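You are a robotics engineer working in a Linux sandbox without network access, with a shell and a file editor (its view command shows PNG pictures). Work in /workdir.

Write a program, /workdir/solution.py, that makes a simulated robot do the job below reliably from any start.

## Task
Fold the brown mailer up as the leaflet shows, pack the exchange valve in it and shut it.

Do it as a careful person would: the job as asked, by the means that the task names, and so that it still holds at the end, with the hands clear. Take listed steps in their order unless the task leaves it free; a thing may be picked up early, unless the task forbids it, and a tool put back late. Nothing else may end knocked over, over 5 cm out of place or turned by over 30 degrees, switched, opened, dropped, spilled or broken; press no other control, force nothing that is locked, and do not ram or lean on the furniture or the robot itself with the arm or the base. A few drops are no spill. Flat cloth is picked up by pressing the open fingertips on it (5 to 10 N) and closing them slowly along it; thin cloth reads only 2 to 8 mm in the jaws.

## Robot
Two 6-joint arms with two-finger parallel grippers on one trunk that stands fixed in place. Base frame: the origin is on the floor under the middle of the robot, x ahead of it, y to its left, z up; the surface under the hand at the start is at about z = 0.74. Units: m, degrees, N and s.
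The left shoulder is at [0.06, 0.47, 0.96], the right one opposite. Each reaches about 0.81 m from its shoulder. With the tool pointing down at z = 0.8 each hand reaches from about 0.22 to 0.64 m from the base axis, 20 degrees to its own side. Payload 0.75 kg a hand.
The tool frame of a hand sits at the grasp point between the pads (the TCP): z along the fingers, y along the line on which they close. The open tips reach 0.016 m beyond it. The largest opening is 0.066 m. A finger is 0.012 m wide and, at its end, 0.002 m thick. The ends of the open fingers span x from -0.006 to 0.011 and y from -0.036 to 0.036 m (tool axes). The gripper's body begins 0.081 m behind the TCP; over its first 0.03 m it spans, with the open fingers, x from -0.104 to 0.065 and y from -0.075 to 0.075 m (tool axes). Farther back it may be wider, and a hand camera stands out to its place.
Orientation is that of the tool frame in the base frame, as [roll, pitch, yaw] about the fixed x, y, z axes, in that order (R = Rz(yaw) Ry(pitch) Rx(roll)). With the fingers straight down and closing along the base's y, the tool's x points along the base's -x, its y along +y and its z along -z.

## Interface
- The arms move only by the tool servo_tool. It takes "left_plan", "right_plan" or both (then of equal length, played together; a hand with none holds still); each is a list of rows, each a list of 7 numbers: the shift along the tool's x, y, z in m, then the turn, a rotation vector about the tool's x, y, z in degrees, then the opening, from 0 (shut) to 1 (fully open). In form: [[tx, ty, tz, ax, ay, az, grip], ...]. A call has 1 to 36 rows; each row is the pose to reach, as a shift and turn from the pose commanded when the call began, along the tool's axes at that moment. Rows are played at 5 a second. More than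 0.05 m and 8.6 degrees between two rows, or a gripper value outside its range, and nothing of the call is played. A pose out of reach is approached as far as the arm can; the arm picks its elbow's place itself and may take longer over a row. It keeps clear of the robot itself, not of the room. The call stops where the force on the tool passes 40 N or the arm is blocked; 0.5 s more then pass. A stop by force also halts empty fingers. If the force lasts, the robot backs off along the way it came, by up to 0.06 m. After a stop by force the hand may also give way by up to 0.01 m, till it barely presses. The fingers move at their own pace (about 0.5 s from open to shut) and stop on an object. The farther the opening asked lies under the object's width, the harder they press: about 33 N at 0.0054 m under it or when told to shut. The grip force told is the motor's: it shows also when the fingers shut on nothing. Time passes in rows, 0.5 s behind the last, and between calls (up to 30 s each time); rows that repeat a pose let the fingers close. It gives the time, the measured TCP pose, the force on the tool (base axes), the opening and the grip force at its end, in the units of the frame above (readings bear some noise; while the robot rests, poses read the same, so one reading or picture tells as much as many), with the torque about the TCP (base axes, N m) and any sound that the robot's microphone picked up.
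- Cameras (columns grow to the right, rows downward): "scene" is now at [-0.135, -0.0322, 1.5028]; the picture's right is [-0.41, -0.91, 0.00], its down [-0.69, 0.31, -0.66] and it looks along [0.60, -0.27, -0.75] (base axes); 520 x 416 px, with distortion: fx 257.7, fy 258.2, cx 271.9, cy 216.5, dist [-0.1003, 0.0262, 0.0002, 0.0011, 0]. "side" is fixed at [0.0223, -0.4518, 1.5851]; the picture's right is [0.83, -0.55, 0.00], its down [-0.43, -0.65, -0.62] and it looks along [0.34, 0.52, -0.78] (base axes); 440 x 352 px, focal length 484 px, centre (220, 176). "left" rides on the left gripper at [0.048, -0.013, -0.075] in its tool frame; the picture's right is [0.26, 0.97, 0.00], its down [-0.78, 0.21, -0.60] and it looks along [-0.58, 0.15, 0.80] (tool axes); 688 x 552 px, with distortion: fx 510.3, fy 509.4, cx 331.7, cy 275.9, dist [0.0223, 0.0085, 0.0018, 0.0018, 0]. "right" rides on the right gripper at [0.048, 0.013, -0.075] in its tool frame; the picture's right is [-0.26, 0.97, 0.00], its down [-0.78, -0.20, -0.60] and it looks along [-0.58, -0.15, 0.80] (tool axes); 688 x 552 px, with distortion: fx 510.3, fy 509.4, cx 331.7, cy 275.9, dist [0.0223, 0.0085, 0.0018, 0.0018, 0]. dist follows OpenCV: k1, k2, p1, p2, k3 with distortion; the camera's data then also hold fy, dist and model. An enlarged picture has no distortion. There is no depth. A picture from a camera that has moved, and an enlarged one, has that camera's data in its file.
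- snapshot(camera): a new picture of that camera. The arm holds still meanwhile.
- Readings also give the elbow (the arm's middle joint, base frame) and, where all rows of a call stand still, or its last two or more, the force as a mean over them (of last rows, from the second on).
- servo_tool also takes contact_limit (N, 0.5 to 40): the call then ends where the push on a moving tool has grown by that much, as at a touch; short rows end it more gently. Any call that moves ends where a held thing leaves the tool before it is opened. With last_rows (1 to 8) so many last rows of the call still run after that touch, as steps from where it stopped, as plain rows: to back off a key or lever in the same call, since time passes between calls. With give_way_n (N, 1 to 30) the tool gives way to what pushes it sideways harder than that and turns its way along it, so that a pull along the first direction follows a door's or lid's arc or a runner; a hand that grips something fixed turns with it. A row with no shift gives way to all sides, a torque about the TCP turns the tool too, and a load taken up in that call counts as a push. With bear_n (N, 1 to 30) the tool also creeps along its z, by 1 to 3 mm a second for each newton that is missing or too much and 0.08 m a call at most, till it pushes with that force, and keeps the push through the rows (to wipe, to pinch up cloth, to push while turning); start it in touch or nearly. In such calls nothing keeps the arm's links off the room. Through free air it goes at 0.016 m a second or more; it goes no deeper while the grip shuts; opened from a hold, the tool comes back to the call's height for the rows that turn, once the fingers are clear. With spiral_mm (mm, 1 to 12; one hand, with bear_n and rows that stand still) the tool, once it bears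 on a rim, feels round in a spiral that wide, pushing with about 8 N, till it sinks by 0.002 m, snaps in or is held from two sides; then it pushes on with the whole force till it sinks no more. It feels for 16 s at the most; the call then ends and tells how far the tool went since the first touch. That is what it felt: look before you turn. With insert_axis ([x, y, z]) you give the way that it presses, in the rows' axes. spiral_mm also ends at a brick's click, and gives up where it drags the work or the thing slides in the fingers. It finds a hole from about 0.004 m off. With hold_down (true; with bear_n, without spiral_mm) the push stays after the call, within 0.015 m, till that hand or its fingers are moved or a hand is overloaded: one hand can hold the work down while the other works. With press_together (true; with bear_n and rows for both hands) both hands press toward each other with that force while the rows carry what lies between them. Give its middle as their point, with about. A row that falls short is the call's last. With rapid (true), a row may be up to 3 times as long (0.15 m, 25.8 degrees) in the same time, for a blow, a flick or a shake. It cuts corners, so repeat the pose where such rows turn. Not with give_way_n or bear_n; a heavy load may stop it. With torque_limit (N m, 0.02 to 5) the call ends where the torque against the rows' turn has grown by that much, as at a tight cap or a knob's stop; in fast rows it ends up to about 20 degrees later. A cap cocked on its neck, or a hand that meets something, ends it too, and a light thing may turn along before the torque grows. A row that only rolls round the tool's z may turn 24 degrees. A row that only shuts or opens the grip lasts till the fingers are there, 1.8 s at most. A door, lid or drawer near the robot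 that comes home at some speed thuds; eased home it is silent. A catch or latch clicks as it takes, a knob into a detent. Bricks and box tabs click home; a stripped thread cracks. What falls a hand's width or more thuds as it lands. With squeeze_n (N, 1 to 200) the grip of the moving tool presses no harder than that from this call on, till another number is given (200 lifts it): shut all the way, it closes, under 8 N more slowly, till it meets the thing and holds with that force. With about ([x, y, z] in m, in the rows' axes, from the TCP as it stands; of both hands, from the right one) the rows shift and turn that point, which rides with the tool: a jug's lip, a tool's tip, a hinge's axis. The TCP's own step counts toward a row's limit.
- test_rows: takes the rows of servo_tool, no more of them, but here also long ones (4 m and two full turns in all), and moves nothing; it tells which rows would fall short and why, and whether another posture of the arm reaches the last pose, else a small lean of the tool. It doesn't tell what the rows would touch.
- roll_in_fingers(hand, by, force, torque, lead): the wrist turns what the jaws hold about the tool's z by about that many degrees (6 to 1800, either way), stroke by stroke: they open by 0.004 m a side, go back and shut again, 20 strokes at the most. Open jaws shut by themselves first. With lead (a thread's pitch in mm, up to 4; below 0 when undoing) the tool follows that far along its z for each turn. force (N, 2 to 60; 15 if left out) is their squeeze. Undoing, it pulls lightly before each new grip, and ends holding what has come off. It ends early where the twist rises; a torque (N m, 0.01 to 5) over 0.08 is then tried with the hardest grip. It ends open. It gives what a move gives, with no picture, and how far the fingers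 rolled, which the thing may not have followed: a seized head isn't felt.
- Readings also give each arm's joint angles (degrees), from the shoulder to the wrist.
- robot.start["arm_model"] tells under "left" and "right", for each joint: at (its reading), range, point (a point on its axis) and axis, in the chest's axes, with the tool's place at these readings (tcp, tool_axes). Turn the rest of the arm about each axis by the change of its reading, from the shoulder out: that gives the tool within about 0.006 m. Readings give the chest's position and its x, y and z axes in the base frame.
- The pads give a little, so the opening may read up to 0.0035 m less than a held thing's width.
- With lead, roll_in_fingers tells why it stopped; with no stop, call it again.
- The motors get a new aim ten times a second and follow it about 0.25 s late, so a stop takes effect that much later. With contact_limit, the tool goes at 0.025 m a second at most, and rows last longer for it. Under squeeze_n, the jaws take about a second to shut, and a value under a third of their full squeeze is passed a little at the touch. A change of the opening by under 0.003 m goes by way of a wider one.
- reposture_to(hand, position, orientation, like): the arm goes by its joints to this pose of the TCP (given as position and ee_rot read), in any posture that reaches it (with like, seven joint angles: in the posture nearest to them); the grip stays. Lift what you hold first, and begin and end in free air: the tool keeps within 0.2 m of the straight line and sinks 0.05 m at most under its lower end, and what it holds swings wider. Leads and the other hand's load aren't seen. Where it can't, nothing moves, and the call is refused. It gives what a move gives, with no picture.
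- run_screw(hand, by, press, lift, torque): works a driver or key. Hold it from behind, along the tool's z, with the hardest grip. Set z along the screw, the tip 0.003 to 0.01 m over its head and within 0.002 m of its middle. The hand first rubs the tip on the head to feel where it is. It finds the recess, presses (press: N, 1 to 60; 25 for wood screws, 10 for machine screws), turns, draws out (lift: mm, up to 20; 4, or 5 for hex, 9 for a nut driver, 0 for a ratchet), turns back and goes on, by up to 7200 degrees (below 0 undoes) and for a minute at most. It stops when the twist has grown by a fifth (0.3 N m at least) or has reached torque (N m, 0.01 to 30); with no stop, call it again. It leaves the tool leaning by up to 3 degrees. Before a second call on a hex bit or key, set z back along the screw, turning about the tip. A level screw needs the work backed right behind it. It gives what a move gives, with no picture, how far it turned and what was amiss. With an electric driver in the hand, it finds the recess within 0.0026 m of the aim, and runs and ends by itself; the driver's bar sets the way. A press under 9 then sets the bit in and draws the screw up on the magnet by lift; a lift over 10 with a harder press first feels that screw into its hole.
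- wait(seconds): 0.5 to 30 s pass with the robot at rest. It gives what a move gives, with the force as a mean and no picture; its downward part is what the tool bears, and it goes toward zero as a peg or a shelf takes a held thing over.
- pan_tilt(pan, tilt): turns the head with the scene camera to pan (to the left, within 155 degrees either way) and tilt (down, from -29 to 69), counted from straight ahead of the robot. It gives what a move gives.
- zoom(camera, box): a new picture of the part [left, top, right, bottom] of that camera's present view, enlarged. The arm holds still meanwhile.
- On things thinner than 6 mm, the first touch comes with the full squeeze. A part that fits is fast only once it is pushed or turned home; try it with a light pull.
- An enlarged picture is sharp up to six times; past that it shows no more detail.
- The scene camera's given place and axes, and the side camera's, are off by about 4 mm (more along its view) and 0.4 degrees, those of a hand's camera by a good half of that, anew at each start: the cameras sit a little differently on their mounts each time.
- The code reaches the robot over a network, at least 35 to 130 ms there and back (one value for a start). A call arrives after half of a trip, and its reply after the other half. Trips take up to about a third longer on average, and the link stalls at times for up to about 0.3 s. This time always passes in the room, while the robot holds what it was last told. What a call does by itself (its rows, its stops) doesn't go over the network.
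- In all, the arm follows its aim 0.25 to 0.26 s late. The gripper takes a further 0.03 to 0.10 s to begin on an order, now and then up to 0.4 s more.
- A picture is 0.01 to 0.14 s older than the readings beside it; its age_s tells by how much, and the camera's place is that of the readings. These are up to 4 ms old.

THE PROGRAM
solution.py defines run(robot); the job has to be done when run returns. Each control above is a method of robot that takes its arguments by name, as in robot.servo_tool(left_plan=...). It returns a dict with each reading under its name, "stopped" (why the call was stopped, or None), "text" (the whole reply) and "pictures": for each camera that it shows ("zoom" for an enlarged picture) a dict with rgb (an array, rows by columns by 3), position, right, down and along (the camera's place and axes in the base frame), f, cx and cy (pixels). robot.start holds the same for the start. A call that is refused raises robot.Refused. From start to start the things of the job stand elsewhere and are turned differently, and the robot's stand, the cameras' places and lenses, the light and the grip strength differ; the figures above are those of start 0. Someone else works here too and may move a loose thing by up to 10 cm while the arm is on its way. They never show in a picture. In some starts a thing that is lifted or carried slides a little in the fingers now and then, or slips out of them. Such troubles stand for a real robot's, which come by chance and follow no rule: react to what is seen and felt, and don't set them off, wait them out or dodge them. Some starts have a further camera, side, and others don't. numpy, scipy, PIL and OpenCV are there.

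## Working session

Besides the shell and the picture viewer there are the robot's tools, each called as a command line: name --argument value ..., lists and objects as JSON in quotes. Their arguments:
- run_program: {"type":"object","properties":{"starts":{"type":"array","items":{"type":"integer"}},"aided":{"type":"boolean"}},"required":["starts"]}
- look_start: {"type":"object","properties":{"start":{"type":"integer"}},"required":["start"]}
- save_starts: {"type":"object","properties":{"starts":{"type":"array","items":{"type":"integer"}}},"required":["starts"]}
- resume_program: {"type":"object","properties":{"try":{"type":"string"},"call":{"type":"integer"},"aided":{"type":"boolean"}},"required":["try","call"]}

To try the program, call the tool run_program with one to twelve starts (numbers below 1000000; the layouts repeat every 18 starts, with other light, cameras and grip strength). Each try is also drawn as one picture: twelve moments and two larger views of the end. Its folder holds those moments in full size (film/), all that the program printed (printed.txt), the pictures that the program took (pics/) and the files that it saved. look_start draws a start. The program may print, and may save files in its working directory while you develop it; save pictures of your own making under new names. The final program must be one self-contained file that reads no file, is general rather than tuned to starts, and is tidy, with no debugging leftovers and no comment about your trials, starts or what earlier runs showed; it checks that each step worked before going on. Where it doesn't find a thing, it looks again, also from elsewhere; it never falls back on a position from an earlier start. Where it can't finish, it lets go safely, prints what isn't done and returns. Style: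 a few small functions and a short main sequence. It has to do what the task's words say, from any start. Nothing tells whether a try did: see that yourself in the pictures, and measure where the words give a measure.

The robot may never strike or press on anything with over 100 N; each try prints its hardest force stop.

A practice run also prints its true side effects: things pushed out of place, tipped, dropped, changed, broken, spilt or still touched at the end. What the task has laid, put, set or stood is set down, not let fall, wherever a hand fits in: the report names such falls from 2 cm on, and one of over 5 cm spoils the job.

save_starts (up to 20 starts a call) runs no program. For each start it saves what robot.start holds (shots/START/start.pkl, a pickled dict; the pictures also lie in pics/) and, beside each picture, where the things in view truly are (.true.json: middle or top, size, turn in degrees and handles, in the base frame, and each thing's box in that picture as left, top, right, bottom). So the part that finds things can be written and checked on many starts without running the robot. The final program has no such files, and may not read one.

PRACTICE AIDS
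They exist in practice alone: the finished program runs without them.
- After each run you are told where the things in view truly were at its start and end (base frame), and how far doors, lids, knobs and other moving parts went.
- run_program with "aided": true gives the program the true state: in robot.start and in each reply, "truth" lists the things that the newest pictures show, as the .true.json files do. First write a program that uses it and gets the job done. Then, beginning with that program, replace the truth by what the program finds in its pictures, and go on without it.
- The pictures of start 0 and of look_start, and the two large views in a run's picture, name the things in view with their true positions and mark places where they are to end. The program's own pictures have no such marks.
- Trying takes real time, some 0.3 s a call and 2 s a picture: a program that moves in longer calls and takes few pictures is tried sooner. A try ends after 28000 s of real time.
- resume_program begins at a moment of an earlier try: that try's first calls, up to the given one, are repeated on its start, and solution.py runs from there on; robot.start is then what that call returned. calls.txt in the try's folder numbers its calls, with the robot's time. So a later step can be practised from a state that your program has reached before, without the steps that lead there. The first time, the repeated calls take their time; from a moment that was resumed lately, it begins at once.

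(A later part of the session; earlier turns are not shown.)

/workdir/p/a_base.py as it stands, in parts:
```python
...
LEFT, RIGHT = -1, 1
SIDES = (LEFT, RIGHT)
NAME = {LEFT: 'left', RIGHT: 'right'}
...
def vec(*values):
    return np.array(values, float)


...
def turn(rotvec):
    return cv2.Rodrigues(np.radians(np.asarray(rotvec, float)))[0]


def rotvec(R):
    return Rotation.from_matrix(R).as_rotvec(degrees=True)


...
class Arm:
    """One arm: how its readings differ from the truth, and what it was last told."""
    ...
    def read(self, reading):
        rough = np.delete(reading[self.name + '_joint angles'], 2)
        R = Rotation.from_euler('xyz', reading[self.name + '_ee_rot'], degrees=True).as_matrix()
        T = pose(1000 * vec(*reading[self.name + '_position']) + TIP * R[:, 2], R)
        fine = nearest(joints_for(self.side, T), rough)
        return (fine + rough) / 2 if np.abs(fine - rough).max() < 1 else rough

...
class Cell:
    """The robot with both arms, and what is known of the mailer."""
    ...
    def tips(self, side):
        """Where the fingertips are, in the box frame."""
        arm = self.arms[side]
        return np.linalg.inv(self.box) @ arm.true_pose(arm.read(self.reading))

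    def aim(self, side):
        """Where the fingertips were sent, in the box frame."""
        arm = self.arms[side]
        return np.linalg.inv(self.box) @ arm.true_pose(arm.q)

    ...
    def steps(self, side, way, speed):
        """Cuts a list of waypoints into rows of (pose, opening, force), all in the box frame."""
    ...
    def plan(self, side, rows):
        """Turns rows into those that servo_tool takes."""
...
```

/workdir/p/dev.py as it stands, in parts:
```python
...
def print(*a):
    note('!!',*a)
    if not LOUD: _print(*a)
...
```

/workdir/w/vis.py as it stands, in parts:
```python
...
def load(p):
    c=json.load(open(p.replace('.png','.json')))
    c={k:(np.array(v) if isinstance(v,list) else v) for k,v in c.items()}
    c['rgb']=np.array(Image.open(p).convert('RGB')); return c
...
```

```bash
cd /workdir; grep -A12 "ready" runs/068_start1/log.txt | head -16 | cut -c1-170; ls runs/068_start13 runs/068_start13/film; ls runs/068_start13/pics | tail -5; ls w; cat w/dry.py
```

```text
363 ready off[1.5,0.5,-0.7]  |l err[1,0,1] F[5,5,1] w0.0 |r err[3,4,2] F[-3,7,-3] w0.0
364 r5 off[1.5,0.5,-0.7] back=90 lid=13 flap=85 |l err[-1,-2,1] F[5,3,4] w0.0 |r err[1,1,2] F[-3,5,-3] w0.0
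365 r10 off[1.5,0.5,-0.7] lid=30 flap=97 |l err[-1,-1,1] F[3,0,5] w0.0 |r err[1,0,2] F[-3,5,-2] w0.0
366 r15 off[1.4,4.5,0.3] lid=48 flap=103 |l err[-1,-2,-3] F[0,-3,5] w0.0 |r err[1,0,2] F[-2,3,-2] w0.0
367 r20 off[1.4,4.5,0.3] lid=65 flap=106 |l err[-1,-1,-1] F[0,-4,3] w0.0 |r err[0,0,3] F[-1,4,-3] w0.0
368 r25 off[1.3,5.5,0.3] lid=68 |l err[0,4,4] F[-1,-1,6] w0.0 |r err[1,0,3] F[0,5,-2] w0.0
369 in off[1.3,5.5,0.3] lid=67 |l err[-1,4,4] F[0,-3,8] w0.0
370 let off[1.3,5.5,0.3] front=85 lid=38 flap=63 |l err[-1,0,-3] F[4,2,-2] w0.0
371 pressed off[1.3,5.5,0.3] lid=30 flap=64 |l err[-2,-2,-6] F[0,0,2] w0.0
373 LOOK [412,10,-91] q0.75 {front~+6 back~+14 lid~-21 flap-14 Rt+10} off[-0.4,1.6,-0.3] flap=60
376 ready off[-0.3,-1.4,-1.9]  |l err[1,-1,7] F[3,2,1] w0.0 |r err[1,3,2] F[-4,7,-2] w0.0
377 r5 off[-0.3,-1.4,-1.9] lid=32 |l err[-2,-4,-10] F[5,3,-1] w0.0 |r err[1,3,2] F[-3,7,-3] w0.0
378 r10 off[-0.3,-1.4,-1.9] lid=48 |l err[-3,2,-6] F[5,4,-1] w0.0 |r err[1,3,2] F[-3,6,-4] w0.0
379 r15 off[-0.3,-1.4,-1.9] lid=64 |l err[-6,9,-4] F[1,1,3] w0.0 |r err[1,2,2] F[-4,7,-2] w0.0
380 r20 off[-0.3,-2.4,-1.9] lid=82 flap=57 |l err[-8,13,2] F[1,2,4] w0.0 |r err[0,1,3] F[0,4,-1] w0.0
381 r25 off[-0.3,-2.4,-1.9] lid=85 flap=36 |l err[-5,17,12] F[-2,0,11] w0.0 |r err[0,1,3] F[-1,5,-2] w0.0
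runs/068_start13:
calls.txt
film
film.png
log.txt
looks.pkl
pics
printed.txt
solution.py
states.pkl

runs/068_start13/film:
00_0s.png
01_37s.png
02_79s.png
03_128s.png
04_185s.png
05_267s.png
06_333s.png
07_468s.png
08_649s.png
09_814s.png
10_956s.png
11_1120s.png
400_zoom.png
417_zoom.json
417_zoom.png
419_zoom.json
419_zoom.png
a.png
b.png
blank.pkl
c4.py
cal1.py
cal2.py
calsel.py
clear.py
d1.txt
d2.txt
data.py
dry.py
e1.py
e2.py
e3.py
e4.py
e5.py
e6.py
e7.py
e8.py
e9.py
fit.py
fr.py
fr2.py
leaf.png
lib.py
lib2.py
lib3.py
m1.py
m2.py
poses.pkl
poses62.pkl
pr.sh
scenes0.png
scenes1.png
scenes2.png
set4.pkl
set4.py
st.py
t.py
t1.py
t2.py
t3.py
t4.py
t7.py
t8.py
top.py
v1.py
v10.py
v11.py
v12.py
v13.py
v2.py
v3.py
v4.py
v5.py
v6.py
v7.py
v8.py
v9.py
vis.py
z.py
# dry run: python w/dry.py [start] [filter]
import sys,pickle,inspect,json,glob; sys.path.insert(0,'/workdir/w')
import clear
from scipy.spatial import cKDTree
exec(''.join(open(f).read() for f in ['/workdir/p/a_base.py','/workdir/p/c_steps.py','/workdir/p/d_main.py']))
exec('def apart'+open('/workdir/p/b_survey.py').read().split('def apart')[1].split('\n\n\n')[0])
import os; DRIFT=eval(os.environ.get('DRIFT','0'))
K=int(sys.argv[1]); ONLY=sys.argv[2:] 
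st=pickle.load(open('/workdir/shots/%d/start.pkl'%K,'rb')); LOG={}; TR={}
for fn in glob.glob(f'/workdir/shots/{K}/pics/*.true.json'):
    j=json.load(open(fn)); j=j if isinstance(j,list) else j.get('things',j); TR.update({t['name']:t for t in j})
P_=lambda n:place(1000*TR[n]['centre'][0],1000*TR[n]['centre'][1],TR[n]['yaw'])
class Rob:
    start=st; Refused=KeyError
    def __getattr__(s,n): return lambda **k:{'stopped':None,'text':'click'}
Cell.tips=Cell.aim; Cell.width=lambda c,s:35 if JOB[0].endswith(('valve','aside')) else 9 if JOB[0].startswith('roll_') else 2
JOB=['']; MOV=[()]; _o=Arm.order
def order(a):
    c=C
    if ONLY and not any(w in JOB[0] for w in ONLY): return _o(a)
    fn=[f.function for f in inspect.stack(0) if f.filename=='<string>']
    L=LOG.setdefault((JOB[0][:26],a.side,'F' if a.q[4]<0 else 'N'),dict(q=[],step=0,near={})); L['q'].append(a.q)
    if 'jump' not in fn: L['step']=max(L['step'],abs(a.q-getattr(a,'prev',a.q)).max())
    a.prev=a.q; at=np.round(c.aim(a.side)[:3,3]).astype(int).tolist()
    def near(k,d):
        if d<L['near'].get(k,(99,))[0]: L['near'][k]=(d,at)
    G=lambda b:{k:carry(b.true_pose(b.q),v[::5]) for k,v in clear.gripper(b.side,b.grip).items()}
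    g=G(a); W=np.vstack(list(g.values())); near('slab',np.hypot(np.maximum(W[:,0]-176,0),np.maximum(W[:,2]-835,0)).min()-8)
    near('leaflet',((610-W[:,0])*.94+(W[:,2]-740)*.34)[abs(W[:,1])<290].min(initial=99))
    if 'valve' not in JOB[0] and c.valve is not None: near('valve',np.linalg.norm((abs(carry(np.linalg.inv(c.valve),W)-(0,0,23))-(66,25,23)).clip(0),axis=1).min())
    B=np.vstack([v for k,v in g.items() if k not in('tip','fing')]); near('table',B[:,2].min()-740)
    Pb=carry(np.linalg.inv(c.box),np.vstack([B,g['fing']]))
    for n in PANELS:
        anc=[n]
        while PANELS[anc[-1]][0]: anc.append(PANELS[anc[-1]][0])
        if any(c.angles[k]>20 for k in anc) and not any(k in MOV[0] for k in anc): near(n if isinstance(n,str) else NAME[n[1]][0].upper()+n[0],clear.pdist(Pb,n,c.angles)+5)
    o=G(c.arms[-a.side]); near('hand',cKDTree(W).query(np.vstack(list(o.values())))[0].min()-8)
    return _o(a)
Arm.order=order
def survey(c):
    c.box,c.valve=P_('brown mailer'),P_('exchange valve')
    for s in SIDES: c.jump(s,place(345,-290*s,-90)@pose((0,0,200),tool(s,25)))
calibrate=lambda c,s:True
def look(c,*g):
    if g: c.angles.update(g[-1])
    c.angles={k:np.float64(v) for k,v in c.angles.items()}
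find_valve=lambda c:np.linalg.inv(c.box)@c.valve; zoom=lambda *a:0; OVERVIEW=0; search_valve=lambda p:(C.valve,1)
f=xyyaw=lambda *a:0
block=lambda xs,ys,zs:np.zeros((1,3))
def fold_side(c,s):
    for fn,st in ((lift_side,1),(crease_side,2),(roll_side,3),(roll_side,4)):
        JOB[0]='%s %s%d'%(fn.__name__,NAME[s],st); MOV[0]=side_creases(s); fn(c,s); c.angles.update(zip(side_creases(s),SIDE_STATES[st]))
    MOV[0]=()
def ensure(c,job,stage,step,done,tries=0):
    JOB[0]='centre '+job
    if stage: centre(c,*stage)
    JOB[0]=job; step()
    if 'back wall' in job and DRIFT: c.box=place(*DRIFT)
    if 'aside' in job: c.valve=VALVE_ASIDE
    if 'pack' in job: c.valve=c.box.copy()
    done()
_fold=fold
def fold(c,job,stage,step,goals):
    old=JOB[0],MOV[0]; MOV[0]=[k for k,(l,u) in goals.items() if abs(u-c.angles[k])>25]+(['back','front'] if 'lift the front' in job else ['front'] if 'front wall up' in job else []); _fold(c,job,stage,step,goals); JOB[0],MOV[0]=old
trace=lambda c,w,*a,**k:c.move(w)
tell=peek=fine=note=started=lambda *a:None
C=Cell(Rob())
try:
    prepare(C)
    if not ONLY or 'slide' not in ONLY: fold_walls(C); [fold_side(C,s) for s in SIDES]; pack_and_shut(C)
except Trouble as e: print('TROUBLE',JOB,e,[np.round(a.q) for a in C.arms.values()])
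for k,L in LOG.items():
    q=np.array(L['q'])
    if k[0]: print(*k,'q1<%d'%q[:,1].max(),'q3 %d..%d q4 %d..%d q5 %d..%d'%tuple(np.c_[q.min(0),q.max(0)][3:].ravel()),'step',int(L['step']),' '.join('%s %d@%s'%(n,d+{'slab':8,'hand':8}.get(n,0 if n in('leaflet','valve','table') else -5),str(p).replace(' ','')) for n,(d,p) in L['near'].items() if d<(25 if n=="slab" else 14)))
```

```bash
cd /workdir; for s in 1 13; do echo == $s; grep -E " (bar|up|pinch|slid|rocked) o|LOOK.*(Lo=|Ro=)|!! roll|stop|VISION" runs/068_start$s/log.txt | cut -c1-175 | head -30; done
```

```text
== 1
124 pinch off[0.2,-0.4,-0.4] Lw=36 |l err[2,-2,-2] F[0,-5,1] w1.9 |r err[-2,0,0] F[6,-2,20] w0.3
126 slid off[-4.5,-17.4,-3.0] back=73 lid=7 Lw=3 |l err[1,-4,-3] F[-1,-3,1] w1.9 |r err[-5,-6,0] F[0,-3,8] w0.3
VISION FAIL, truth used
196 LOOK [427,14,-95] q0.92 {Rbe+14} off[2.0,-0.3,-0.4] front~86 back~84 Lo=32
200 outer up o90 t8 i7 tab x80.9 z123.2 f86 b82 ears 90 90 w0.2 tips[-89,-29,105] F[-4,-2,2] off[1.0,-0.4,-0.4] 
203 bar o90 t97 i15 tab x36.2 z36.7 f86 b86 ears 90 90 w0.2 tips[-80,-24,57] F[-4,-1,20] off[1.0,-0.4,-0.4] 
206 LOOK [428,15,-95] q0.92 {Lo+5 Lt-31 Li+28 Rbe+14} off[1.6,0.1,-0.6] back~86 Lbe=83 Lo=51 Lt=55 Li=12
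210 up o83 t70 i14 tab x42.2 z76.1 f85 b85 ears 88 88 w47.1 tips[-85,-33,68] F[-3,-3,1] off[0.6,0.0,-0.4] 
!! roll the left side into its slots: the left hand has missed its grip
VISION FAIL, truth used
220 up o80 t67 i52 tab x46.6 z43.1 f85 b89 ears 88 89 w48.9 tips[-84,-31,44] F[-3,-3,1] off[0.0,-0.0,-0.0] 
221 pinch o90 t71 i109 tab x92.2 z2.5 f85 b89 ears 90 90 w8.6 tips[-98,-31,19] F[5,3,-6] off[-1.0,-0.1,-0.1] 
222 slid o90 t81 i99 tab x92.2 z1.3 f85 b89 ears 90 90 w9.0 tips[-97,-32,5] F[3,2,16] off[-1.0,-0.1,-0.1] 
223 rocked o90 t83 i98 tab x92.2 z1.1 f85 b89 ears 90 90 w9.4 tips[-98,-32,4] F[-5,-4,5] off[-1.0,-0.1,-0.1] 
228 LOOK [418,4,-94] q0.92 {Lfe-9 Lbe+8 Lt+14} off[1.5,-1.0,-0.5] front~85 back~89 Lfe=90 Lbe=90 Lo=90 Lt=91 Li=89
252 LOOK [419,0,-98] q0.92 {Lfe-9 Lbe+7 Lt+15 Lw+4 Rbe+13 Rt+7 Ri-10} off[1.8,-0.0,-0.3] back~88 Ro=29 Rt=1 Ri=20
256 outer up o88 t6 i30 tab x67.7 z115.6 f91 b88 ears 91 89 w0.2 tips[79,-28,102] F[3,-2,1] off[1.8,-0.0,-0.1] 
259 bar o89 t98 i39 tab x51.4 z16.4 f91 b88 ears 91 89 w0.2 tips[77,-30,55] F[1,1,18] off[1.8,-0.0,-0.2] 
262 LOOK [420,-2,-97] q0.92 {Lfe-9 Lbe+7 Lt+15 Rbe+6 Rt+16 Ri-19} off[2.0,0.0,-0.2] Rbe=85 Ro=50 Rt=57 Ri=39
266 up o89 t57 i39 tab x34.7 z57.7 f91 b88 ears 91 89 w49.4 tips[76,-31,67] F[4,-4,17] off[2.0,0.0,-0.3] 
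   [267 stop: stopped in row 6 (right hand): the force on the tool passed its limit at 40 N (the readings are from after the]
!! roll the right side into its slots: a move was stopped (stopped in row 6 (right hand): the force on the tool passed its limit at 40 N (the readings are from after the stop)
272 LOOK [425,9,-99] q0.90 {front~+4 Lfe-9 Lbe+8 Lt+15 Rfe+6 Rbe+19 Rt-22 Ri+22} off[1.4,1.8,-0.3] Ro=52
VISION FAIL, truth used
276 up o76 t64 i53 tab x49.4 z47.7 f91 b88 ears 92 88 w49.7 tips[84,-30,46] F[4,-3,2] off[1.0,0.2,-0.2] 
277 pinch o90 t71 i109 tab x92.2 z2.5 f91 b87 ears 90 90 w9.0 tips[94,-32,19] F[-10,4,0] off[1.0,0.2,-0.3] 
278 slid o90 t81 i99 tab x92.2 z1.3 f91 b87 ears 90 90 w9.0 tips[94,-32,16] F[0,-1,24] off[1.0,0.2,-0.3] 
279 rocked o90 t81 i99 tab x92.2 z1.2 f91 b87 ears 90 90 w9.1 tips[95,-31,15] F[7,-3,16] off[1.0,0.2,-0.3] 
284 LOOK [425,7,-99] q0.95 {front~+4 Rbe+6 Rt+6 Ri-5} off[2.1,1.6,-0.6] Rfe~90 Rbe=90 Ro=90 Rt=86 Ri=93
VISION FAIL, truth used
== 13
85 pinch off[-1.4,1.2,0.2] Lw=36 |l err[2,-3,-2] F[-1,-5,2] w2.1 |r err[-1,0,0] F[5,-1,18] w0.2
87 slid off[-10.0,-16.1,-3.2] back=73 lid=7 Lw=4 |l err[0,-3,-4] F[0,-4,0] w2.1 |r err[-5,-6,0] F[1,-2,6] w0.2
VISION FAIL, truth used
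VISION FAIL, truth used
VISION FAIL, truth used
147 LOOK [440,-9,-98] q0.96 {} off[-0.7,0.2,0.1] front~72 Lfe=97 Lo=0 Lt=1 Ro=0
201 LOOK [435,9,-95] q0.95 {Lbe-4 Lt+8 Li-11} off[-0.1,0.3,-0.1] back~86 Lo=28 Lt=2 Li=19
205 outer up o90 t7 i27 tab x64.0 z115.4 f89 b84 ears 96 90 w0.1 tips[-79,-29,100] F[-3,-3,1] off[-0.1,0.3,-0.1] 
208 bar o90 t98 i21 tab x39.8 z29.1 f89 b86 ears 96 90 w0.1 tips[-78,-30,57] F[-6,-4,21] off[-1.2,1.2,0.1] 
211 LOOK [436,10,-94] q0.94 {} off[-0.2,0.4,0.0] Lbe=84 Lo=51 Lt=56 Li=21
215 up o85 t62 i23 tab x39.4 z73.1 f89 b86 ears 96 89 w49.9 tips[-82,-32,67] F[-4,-7,6] off[-1.2,0.3,-0.0] 
   [216 stop: stopped in row 7 (left hand): the force on the tool passed its limit at 41 N (the readings are from after the ]
!! roll the left side into its slots: a move was stopped (stopped in row 7 (left hand): the force on the tool passed its limit at 41 N (the readings are from after the stop); 
225 up o82 t71 i24 tab x40.8 z65.0 f89 b85 ears 96 88 w48.8 tips[-85,-32,61] F[-3,-4,1] off[-1.1,0.9,-0.1] 
226 pinch o89 t79 i90 tab x80.4 z3.0 f89 b86 ears 90 89 w15.9 tips[-94,-29,23] F[5,3,0] off[-1.1,0.9,0.0] 
227 slid o89 t77 i93 tab x81.5 z3.0 f89 b86 ears 90 89 w16.4 tips[-94,-29,18] F[-2,-2,25] off[-1.1,0.9,0.0] 
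228 rocked o90 t83 i97 tab x92.2 z1.1 f89 b86 ears 90 90 w9.2 tips[-98,-28,14] F[-7,-5,15] off[-1.1,0.9,0.0] 
233 LOOK [439,12,-95] q0.95 {Lfe+6 Lbe+8} off[-0.2,0.5,0.1] Lfe=90 Lbe=90 Lo=90 Lt=94 Li=85
263 LOOK [439,-1,-101] q0.94 {Lfe+5 Lbe+8 Lt+6 Li-6 Lw+6 Rbe+11 Rt+11 Ri-13} off[0.0,0.3,0.1] back~88 Ro=30 Rt=2 Ri=15
267 outer up o90 t6 i22 tab x70.3 z118.6 f91 b88 ears 90 90 w0.1 tips[81,-27,102] F[4,-1,1] off[0.0,0.3,-0.1] 
270 bar o90 t99 i16 tab x37.5 z33.4 f91 b88 ears 90 90 w0.1 tips[79,-27,56] F[4,-2,20] off[0.0,0.3,0.2] 
273 LOOK [440,-2,-101] q0.95 {Lfe+5 Lbe+8 Lt+6 Li-6 Lw+5 Rt-4} off[0.0,1.1,0.3] Rbe=85 Ro=51 Rt=58
277 up o82 t73 i18 tab x42.1 z69.8 f91 b88 ears 90 89 w49.4 tips[84,-32,63] F[3,-3,2] off[0.0,1.1,-0.1] 
278 pinch o89 t78 i91 tab x80.9 z3.0 f91 b88 ears 90 89 w15.3 tips[92,-29,24] F[-6,3,1] off[0.0,1.1,-0.0] 
279 slid o89 t77 i93 tab x81.5 z3.0 f91 b88 ears 90 89 w16.0 tips[92,-29,19] F[0,-2,25] off[0.0,1.1,-0.1] 
280 rocked o90 t81 i99 tab x92.3 z1.3 f91 b87 ears 90 90 w9.0 tips[96,-29,15] F[8,-3,17] off[0.0,1.1,-0.1] 
285 LOOK [441,-3,-101] q0.94 {front~+4 Lfe+5 Lbe+8 Lt+6 Li-6 Lw+4 Rbe+6 Ri+6} off[-0.1,2.0,0.2] Rbe=90 Ro=90 Rt=89 Ri=90
VISION FAIL, truth used
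```

```bash
cd /workdir; cat > w/st2.py <<'E'
import sys,pickle,glob
exec(open('/workdir/p/a_base.py').read())
def states(d):
    o=open(glob.glob('/workdir/runs/'+d)[0]+'/states.pkl','rb'); out={}; last=None
    try:
        while 1:
            k,s,r=pickle.load(o)
            if r and 'left_position' in r: last=r
            if last is None: continue
            c=Cell.__new__(Cell); arms,rest=pickle.loads(s); vars(c).update(rest); c.arms={}
            for h in SIDES: a=Arm.__new__(Arm); vars(a).update(arms[h]); c.arms[h]=a
            c.reading=last; out[k]=c
    except EOFError: pass
    return out
I=lambda v:np.round(v).astype(int).tolist()
if __name__=='__main__':
    S=states(sys.argv[1])
    for n in range(int(sys.argv[2]),int(sys.argv[3])+1):
        c=S[n]; m=c.truth['brown mailer'] if hasattr(c,'truth') else {}
        print(n,*['%s aim%s err%s F%s'%(NAME[h][0],I(c.aim(h)[:3,3]),I(c.tips(h)[:3,3]-c.aim(h)[:3,3]),I(c.box[:3,:3].T@c.reading[NAME[h]+'_force'])) for h in SIDES],m.get('centre'),m.get('yaw'),*(['b%d l%d f%d'%tuple(c.truth[k]['now'] for k in('back wall','lid','front wall'))] if m else []))
E
python w/st2.py 068_start13 251 257; python w/st2.py 068_start13 239 244;  grep -n squared runs/068_start1/log.txt | cut -c1-150
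```

```text
251 l aim[-289, -18, 200] err[-1, 1, 0] F[1, 3, 0] r aim[291, -18, 200] err[0, -1, 2] F[0, 0, -1] [0.435, 0.003, 0.741] -95.0 b90 l1 f91
252 l aim[-290, -15, 200] err[-1, -1, 0] F[0, -3, -1] r aim[291, -18, 200] err[0, 0, 2] F[-1, 1, -1] [0.435, 0.003, 0.741] -95.0 b90 l1 f91
253 l aim[-22, -9, 5] err[-4, 9, 0] F[-1, 2, 23] r aim[291, -18, 200] err[0, 0, 3] F[-1, 1, 0] [0.44, 0.0, 0.741] -101.0 b88 l0 f91
254 l aim[-22, -9, 5] err[-4, 9, 0] F[-4, 0, 23] r aim[290, -15, 200] err[-3, 0, 7] F[0, -1, 1] [0.44, 0.0, 0.741] -101.0 b88 l0 f91
255 l aim[-22, -9, 5] err[-4, 9, 0] F[-3, 0, 24] r aim[80, -90, 42] err[1, 0, -1] F[2, -2, 1] [0.44, 0.0, 0.741] -101.0 b91 l1 f91
256 l aim[-22, -9, 5] err[-4, 9, 0] F[-3, 1, 25] r aim[290, -15, 200] err[1, 0, -1] F[0, -1, -1] [0.44, 0.0, 0.741] -101.0 b91 l1 f91
257 l aim[-22, -9, 5] err[-4, 9, 0] F[-4, 1, 24] r aim[290, -15, 200] err[0, 0, 0] F[0, -1, 0] [0.44, 0.0, 0.741] -101.0 b91 l1 f91
239 l aim[-282, -52, 200] err[-1, 3, 1] F[0, 4, -1] r aim[296, -5, 200] err[1, -1, 1] F[-1, 0, -2] [0.432, 0.003, 0.741] -95.0 b86 l1 f88
240 l aim[-290, -15, 200] err[0, -1, -1] F[-2, -2, 0] r aim[296, -5, 200] err[1, -1, 2] F[0, 1, -2] [0.432, 0.003, 0.741] -95.0 b86 l1 f88
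241 l aim[-22, -9, 5] err[0, -2, 0] F[-6, -5, 25] r aim[296, -5, 200] err[1, 0, 2] F[-1, 1, -1] [0.432, 0.002, 0.741] -95.0 b86 l0 f88
242 l aim[-22, -9, 5] err[1, -1, 0] F[-6, -5, 26] r aim[290, -15, 200] err[0, 0, 0] F[-1, 3, -1] [0.432, 0.002, 0.741] -95.0 b86 l0 f88
243 l aim[-22, -9, 5] err[1, -1, 0] F[-6, -5, 26] r aim[80, -90, 42] err[0, 0, -1] F[1, -3, 0] [0.432, 0.002, 0.741] -95.0 b90 l1 f88
244 l aim[-22, -9, 5] err[1, -1, 0] F[-6, -5, 27] r aim[290, -15, 200] err[0, -2, 0] F[0, 0, -1] [0.432, 0.002, 0.741] -95.0 b90 l1 f91
59:189 squared off[0.2,0.8,-0.6] front=89 back=91 lid=2 |r err[-1,0,-1] F[6,-4,26] w0.2
81:233 squared off[2.4,0.1,-0.5] front=91 |l err[2,-1,-1] F[-4,-3,24] w0.1
85:245 squared off[6.8,-1.0,-4.4] Lw=-3 |l err[-3,9,0] F[0,4,19] w0.1
```

```bash
cd /workdir; cat > /tmp/t.py <<'E'
import sys; sys.argv=['x']; sys.path.insert(0,'/workdir/w')
import st2; from st2 import *
c=states('068_start13')[355]
FREE = dict(force=(0, 0, 0), rows=2)
rest_place=lambda s:vec(s*290,-15,200)
ways={LEFT: [FREE, dict(by=vec(0, 0, 60)), dict(p=rest_place(LEFT))],RIGHT: [dict(by=vec(0, 15, 0), speed=50), dict(by=vec(130, 25, 40)), dict(p=rest_place(RIGHT))]}
for s,w in ways.items():
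    print(s,np.round(c.arms[s].q)); P=np.array([[0]*7]+c.plan(s,c.steps(s,w,150)))
    for a,b in zip(P,P[1:]): print(np.round(1000*np.linalg.norm(a[:3]-b[:3])),np.round(np.linalg.norm(rotvec(turn(a[3:6]).T@turn(b[3:6]))),1),end=' | ')
    print()
E
python /tmp/t.py; tail -12 runs/068_start13/calls.txt | cut -c1-220
```

```text
-1 [ 67.  38.  91. -54.  35.   6.]
3.0 0.3 | 3.0 0.3 | 50.0 2.0 | 30.0 0.2 | 33.0 0.8 | 27.0 0.7 | 27.0 0.3 | 27.0 0.3 | 27.0 0.3 | 27.0 0.3 | 28.0 0.3 | 27.0 0.4 | 27.0 0.4 | 27.0 0.4 | 27.0 0.4 | 
1 [  26.   61.   59.   62.   71. -112.]
17.0 1.4 | 7.0 0.2 | 34.0 1.6 | 28.0 0.3 | 28.0 0.2 | 28.0 0.2 | 28.0 0.2 | 28.0 0.5 | 29.0 0.2 | 29.0 0.2 | 29.0 0.1 | 29.0 0.1 | 29.0 0.1 | 29.0 0.1 | 
351 1089.0 s servo_tool
352 1090.0 s servo_tool
353 1093.7 s wait
354 1095.7 s servo_tool
355 1099.9 s servo_tool
356 1105.5 s servo_tool
357 1107.1 s reposture_to
358 1111.9 s servo_tool
359 1113.3 s reposture_to
360 1113.4 s zoom
361 1119.9 s wait
362 1120.0 s zoom
```

```bash
cd /workdir; for s in 1 13 3 7 8 10; do echo == $s; grep -B1 -E "VISION" runs/068_start$s/log.txt | grep -v -e '^--' -e 'truth used' | cut -c1-165; done; sed -n 17,50p runs/068_start13/log.txt | cut -c1-170
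```

```text
== 1
139 LOOK [412,6,-96] q0.93 {Lbe+34 Rbe+34} off[2.1,0.0,-0.4] 
216 LOOK [418,3,-94] q0.92 {Lfe-8 Lbe+15 Lt-15 Li+18 Rbe+14} off[2.1,-0.8,-0.4] Li=44
272 LOOK [425,9,-99] q0.90 {front~+4 Lfe-9 Lbe+8 Lt+15 Rfe+6 Rbe+19 Rt-22 Ri+22} off[1.4,1.8,-0.3] Ro=52
386 LOOK [426,13,-103] q0.81 {lid~+4 flap+51 Lt+4 Rt+9} off[1.8,0.2,-0.9] flap=62 Li=90
== 13
100 LOOK [415,1,-92] q0.90 {Lbe+31 Rbe+31} off[-0.4,0.4,0.0] 
121 LOOK [421,4,-92] q0.90 {Lfe+16 Lbe-9 Rfe+15} off[-0.2,1.4,-0.0] front~89 Lfe=-14 Rfe=-14
133 LOOK [446,0,-102] q0.92 {Lfe+74} off[-0.7,0.5,-0.0] front~89
360 LOOK [421,6,-99] q0.80 {lid~+44 flap+55 Lfe+4 Lbe+7 Lt+7 Li-6 Rfe-5 Rbe+5 Ri+6} off[0.8,2.2,-0.1] lid~47 flap=57
== 3
== 7
== 8
== 10
done: lift a wing
85 pinch off[-1.4,1.2,0.2] Lw=36 |l err[2,-3,-2] F[-1,-5,2] w2.1 |r err[-1,0,0] F[5,-1,18] w0.2
86 80 off[-2.4,1.2,1.4] back=79 lid=3 Lw=0 |l err[0,0,-3] F[3,6,-7] w2.2 |r err[-2,0,0] F[2,-1,15] w0.2
   [87 servo_tool brown mailer moved [0.307, 0.008, 0.741]>[0.401, 0.008, 0.741] yaw -93.0 tilt 0]
87 slid off[-10.0,-16.1,-3.2] back=73 lid=7 Lw=4 |l err[0,-3,-4] F[0,-4,0] w2.1 |r err[-5,-6,0] F[1,-2,6] w0.2
90 over off[-2.0,-10.1,-3.0] back=139 lid=15 Lbe=-3 Lw=-14 |l err[0,5,7] F[-2,-2,11] w2.2
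92 touch off[-2.0,-10.1,-3.2] back=144 lid=9 Lbe=-15 Rbe=-15 |l err[0,2,3] F[-2,-1,6] w2.2 |r err[-1,-2,-2] F[2,-2,4] w0.2
93 F6 off[-2.0,-10.1,-3.2] back=147 lid=6 Lbe=-23 Rbe=-23 |l err[1,1,1] F[-1,0,5] w2.2 |r err[-1,6,6] F[0,3,12] w0.2
94 F12 off[-2.0,-10.1,-3.2] back=149 lid=3 Lbe=-30 Lw=-16 Rbe=-30 |l err[1,0,-1] F[0,0,1] w2.2 |r err[-2,5,5] F[-1,2,17] w0.2
95 held off[-2.0,-10.1,-3.2] back=156 lid=-4 Lbe=-57 Rbe=-57 |r err[-1,2,0] F[-4,3,13] w0.2
99 off off[-3.0,-2.1,-1.6] back~85 lid~0 Lbe=-30 Lw=2 Rbe=-30 |l err[0,3,0] F[-1,2,-2] w39.6
100 LOOK [415,1,-92] q0.90 {Lbe+31 Rbe+31} off[-0.4,0.4,0.0] 
VISION FAIL, truth used
done: fold the back wall up
   [103 servo_tool brown mailer moved [0.415, 0.0, 0.742]>[0.425, 0.002, 0.765] yaw -92.0 tilt 20]
103 tipped off[-1.3,10.0,-0.4] tilt20 back=77 lid=-3 Lbe=-10 Lw=5 |l err[-1,2,4] F[-2,-4,3] w1.8
105 both off[-2.2,7.9,0.0] tilt15 front=15 back=71 Lbe=-7 |l err[-2,2,2] F[-1,-2,3] w1.8 |r err[-1,-1,1] F[2,0,3] w2.4
   [106 servo_tool brown mailer moved [0.423, 0.003, 0.758]>[0.419, 0.005, 0.741] yaw -92.0 tilt 0]
111 LOOK [418,4,-92] q0.96 {front~-44 Lbe-11 Rbe-5} off[-0.6,0.6,0.0] front~106 back~91 lid~-1 Lbe=-18 Lw=3 Rbe=-23
done: lift the front wall
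116 over off[-0.7,2.6,0.0] front=141 Lfe=-6 Rfe=-7 |l err[3,-7,7] F[-15,-13,15] w25.8 |r err[0,1,0] F[4,-4,19] w0.0
117 F8 off[-0.7,2.6,0.0] front=145 Lfe=-16 Rfe=-16 |l err[3,-5,5] F[-9,-10,17] w25.3 |r err[0,1,0] F[4,-4,18] w0.0
118 held off[-0.7,3.6,0.0] front=149 Lfe=-31 Rfe=-31 |l err[3,-3,2] F[-4,-7,12] w25.2
121 LOOK [421,4,-92] q0.90 {Lfe+16 Lbe-9 Rfe+15} off[-0.2,1.4,-0.0] front~89 Lfe=-14 Rfe=-14
VISION FAIL, truth used
done: fold the front wall up
125 back off[-1.0,-0.0,-0.0] Lbe=136 |l err[-1,1,0] F[-3,-3,2] w0.0
   [129 servo_tool brown mailer moved [0.421, 0.005, 0.741]>[0.446, 0.0, 0.741] yaw -102.0 tilt 0]
129 front off[3.0,25.1,-9.5] front=97 back=87 Lfe=6 Lbe=80 |l err[1,-5,-1] F[-1,-1,0] w0.0
133 LOOK [446,0,-102] q0.92 {Lfe+74} off[-0.7,0.5,-0.0] front~89
VISION FAIL, truth used
   [137 servo_tool brown mailer moved [0.446, 0.0, 0.741]>[0.425, -0.001, 0.741] yaw -93.0 tilt 0]
139 LOOK [424,-1,-93] q0.98 {} off[-0.6,-0.0,-0.2] 
   [143 servo_tool brown mailer moved [0.425, -0.001, 0.741]>[0.446, -0.012, 0.745] yaw -100.0 tilt 2]
```

```bash
cd /workdir; sed -n 51,78p runs/068_start13/log.txt | cut -c1-170; echo; sed -n 42,58p runs/068_start1/log.txt | cut -c1-170; python w/st2.py 068_start13 122 131 | cut -c1-170
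```

```text
143 front off[9.2,22.5,-7.0] tilt2 front=100 Lfe=46 Lo=-8 Lt=6 Ro=2 |l err[-51,39,2] F[-25,-2,13] w0.0
147 LOOK [440,-9,-98] q0.96 {} off[-0.7,0.2,0.1] front~72 Lfe=97 Lo=0 Lt=1 Ro=0
done: fold the left ears in
   [151 servo_tool brown mailer moved [0.44, -0.01, 0.741]>[0.426, -0.004, 0.741] yaw -93.0 tilt 0]
153 LOOK [426,-4,-93] q0.98 {} off[-0.1,-0.0,-0.2] 
157 back off[0.8,1.0,-0.2] back=90 Rbe=136 |r err[1,2,0] F[3,-2,2] w0.0
161 front off[-1.4,5.9,1.1] front=73 back=86 Rfe=155 Rbe=80 |r err[2,0,-1] F[4,-2,1] w0.0
165 LOOK [432,-3,-92] q0.96 {} off[-0.6,0.4,-0.0] front~72 Rfe=91
done: fold the right ears in
170 squared off[-0.6,0.4,-0.0] front=89 back=91 lid=2 |r err[-1,0,-1] F[4,-2,25] w0.0
173 push off[-0.6,0.4,-0.0]  |l err[-2,2,0] F[-12,-4,8] w40.6 |r err[-1,-1,-1] F[8,-2,21] w0.0
174 lifted o0 t-0 i19 tab x219.1 z20.9 f89 b90 ears 96 80 w40.2 tips[-111,-9,112] F[-2,-3,1] off[0.4,2.4,-1.4] 
177 LOOK [434,-4,-93] q0.98 {Lt+6 Li-8} off[-0.2,-0.1,-0.1] Li=19
182 squared off[-12.2,-0.7,-1.9] back=87 Rw=-2 |r err[0,4,-1] F[1,1,22] w0.0
185 push off[-12.2,-0.7,-1.9] Lt=-3 Li=5 |l err[20,-10,2] F[-1,-2,2] w39.5 |r err[0,3,-1] F[6,0,21] w0.0
186 lifted o0 t-0 i5 tab x222.1 z6.4 f89 b86 ears 96 80 w39.8 tips[-111,-8,114] F[-2,-3,0] off[-12.2,-0.7,-1.9] UNSEEN
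189 LOOK [434,8,-95] q0.96 {} off[-0.6,0.2,-0.1] Lt=0 Li=12 Rfe=90
194 squared off[-1.7,1.1,-0.1] back=90 |r err[-1,1,-2] F[6,-3,26] w0.0
197 push off[-1.7,1.1,-0.1] Li=14 |l err[11,-4,2] F[-5,-2,2] w40.3 |r err[-1,1,-1] F[9,-1,22] w0.0
198 lifted o60 t8 i31 tab x120.4 z116.5 f89 b86 ears 96 85 w39.8 tips[-114,-6,112] F[-3,-3,1] off[-1.7,1.1,-0.1] 
201 LOOK [435,9,-95] q0.95 {Lbe-4 Lt+8 Li-11} off[-0.1,0.3,-0.1] back~86 Lo=28 Lt=2 Li=19
205 outer up o90 t7 i27 tab x64.0 z115.4 f89 b84 ears 96 90 w0.1 tips[-79,-29,100] F[-3,-3,1] off[-0.1,0.3,-0.1] 
206 arc o90 t83 i27 tab x35.6 z39.8 f89 b84 ears 96 91 w0.1 tips[-78,-30,59] F[-1,-5,12] off[-1.1,0.2,-0.1] 
208 bar o90 t98 i21 tab x39.8 z29.1 f89 b86 ears 96 90 w0.1 tips[-78,-30,57] F[-6,-4,21] off[-1.2,1.2,0.1] 
211 LOOK [436,10,-94] q0.94 {} off[-0.2,0.4,0.0] Lbe=84 Lo=51 Lt=56 Li=21
215 up o85 t62 i23 tab x39.4 z73.1 f89 b86 ears 96 89 w49.9 tips[-82,-32,67] F[-4,-7,6] off[-1.2,0.3,-0.0] 
   [216 stop: stopped in row 7 (left hand): the force on the tool passed its limit at 41 N (the readings are from after the ]
!! roll the left side into its slots: a move was stopped (stopped in row 7 (left hand): the force on the tool passed its limit at 41 N (the readings are from after the st

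144 both off[-0.8,8.0,0.0] tilt14 front=16 back=71 Lbe=-12 |l err[0,2,2] F[-1,-2,3] w1.9 |r err[0,-1,0] F[2,1,2] w2.8
   [145 servo_tool brown mailer moved [0.42, 0.006, 0.758]>[0.416, 0.009, 0.742] yaw -95.0 tilt 0]
150 LOOK [413,7,-97] q0.92 {front~-48 Lbe-11 Rbe-7} off[1.6,0.5,-0.5] front~106 back~91 lid~-1 Lbe=-21 Rbe=-24
done: lift the front wall
155 over off[0.5,1.4,-0.3] front=140 Lfe=-5 Rfe=-6 |l err[3,-6,7] F[-12,-13,16] w26.0 |r err[-2,0,0] F[4,-3,19] w0.2
156 F8 off[0.5,1.4,-0.3] front=144 Lfe=-15 Rfe=-15 |l err[3,-5,5] F[-7,-10,15] w25.8 |r err[-2,0,0] F[4,-4,18] w0.2
157 held off[0.4,2.4,-0.3] front=148 Lfe=-28 Rfe=-28 |l err[3,-3,2] F[-4,-6,12] w25.6
160 LOOK [415,8,-97] q0.89 {Lfe+13 Lbe-10 Rfe+12 Rbe-4} off[1.8,0.4,-0.4] front~88 Lfe=-13 Rfe=-13
done: fold the front wall up
164 back off[0.8,0.2,-0.4] back=88 Lbe=133 |l err[-2,2,2] F[-2,-2,2] w0.2
168 front off[0.7,1.2,-0.4] front=77 back=85 Lfe=142 Lbe=78 |l err[-1,-3,-1] F[0,2,-1] w0.2
172 LOOK [416,9,-97] q0.92 {Rfe+12} off[1.4,0.5,-0.3] Lfe=84
done: fold the left ears in
176 back off[2.4,0.6,-0.5] back=90 Rbe=137 |r err[0,2,0] F[3,-1,3] w0.2
180 front off[-3.6,10.0,1.8] front=71 back=87 Rfe=155 Rbe=81 |r err[0,0,0] F[5,-2,0] w0.2
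184 LOOK [426,13,-95] q0.94 {Rbe+13} off[1.3,-0.1,-0.6] Rfe=91
done: fold the right ears in
122 l aim[-289, -18, 200] err[-2, 1, 4] F[0, -1, -1] r aim[290, -15, 200] err[0, 0, 1] F[1, 1, -2] [0.421, 0.004, 0.742] -92.0 b90 l0 f88
123 l aim[-289, -18, 200] err[-2, 2, 5] F[1, 0, -1] r aim[121, -5, 7] err[0, 1, 0] F[5, -4, 20] [0.421, 0.005, 0.741] -92.0 b90 l0 f88
124 l aim[-290, -15, 200] err[0, 0, 0] F[0, -3, 0] r aim[121, -5, 7] err[-1, 1, 0] F[6, -5, 21] [0.421, 0.005, 0.741] -92.0 b90 l0 f88
125 l aim[-70, 28, 35] err[-1, 1, 0] F[-3, -3, 2] r aim[121, -5, 7] err[-1, 1, 0] F[5, -4, 21] [0.421, 0.005, 0.742] -92.0 b91 l0 f88
126 l aim[-70, 28, 35] err[-1, 2, 0] F[-2, -3, 1] r aim[121, -5, 7] err[0, 1, 0] F[5, -3, 21] [0.421, 0.005, 0.742] -92.0 b90 l0 f88
127 l aim[-290, -15, 200] err[0, 1, 0] F[-1, 2, -1] r aim[121, -5, 7] err[-1, 1, 0] F[5, -2, 21] [0.421, 0.005, 0.741] -92.0 b87 l0 f88
128 l aim[-290, -15, 200] err[0, 0, 7] F[-1, -3, -1] r aim[121, -5, 7] err[-1, 1, 0] F[4, -2, 20] [0.421, 0.005, 0.741] -92.0 b87 l0 f88
129 l aim[-65, -32, 32] err[1, -5, -1] F[-1, -1, 0] r aim[121, -5, 7] err[1, 5, 0] F[3, -2, 19] [0.446, 0.0, 0.741] -102.0 b87 l0 f96
130 l aim[-65, -32, 32] err[1, -5, -1] F[-1, -1, 1] r aim[121, -5, 7] err[1, 5, 0] F[4, 0, 18] [0.446, 0.0, 0.741] -102.0 b87 l0 f96
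131 l aim[-290, -15, 200] err[-1, 0, 0] F[0, -1, -3] r aim[121, -5, 7] err[1, 5, 0] F[4, -1, 19] [0.446, 0.0, 0.741] -102.0 b87 l0 f88
```

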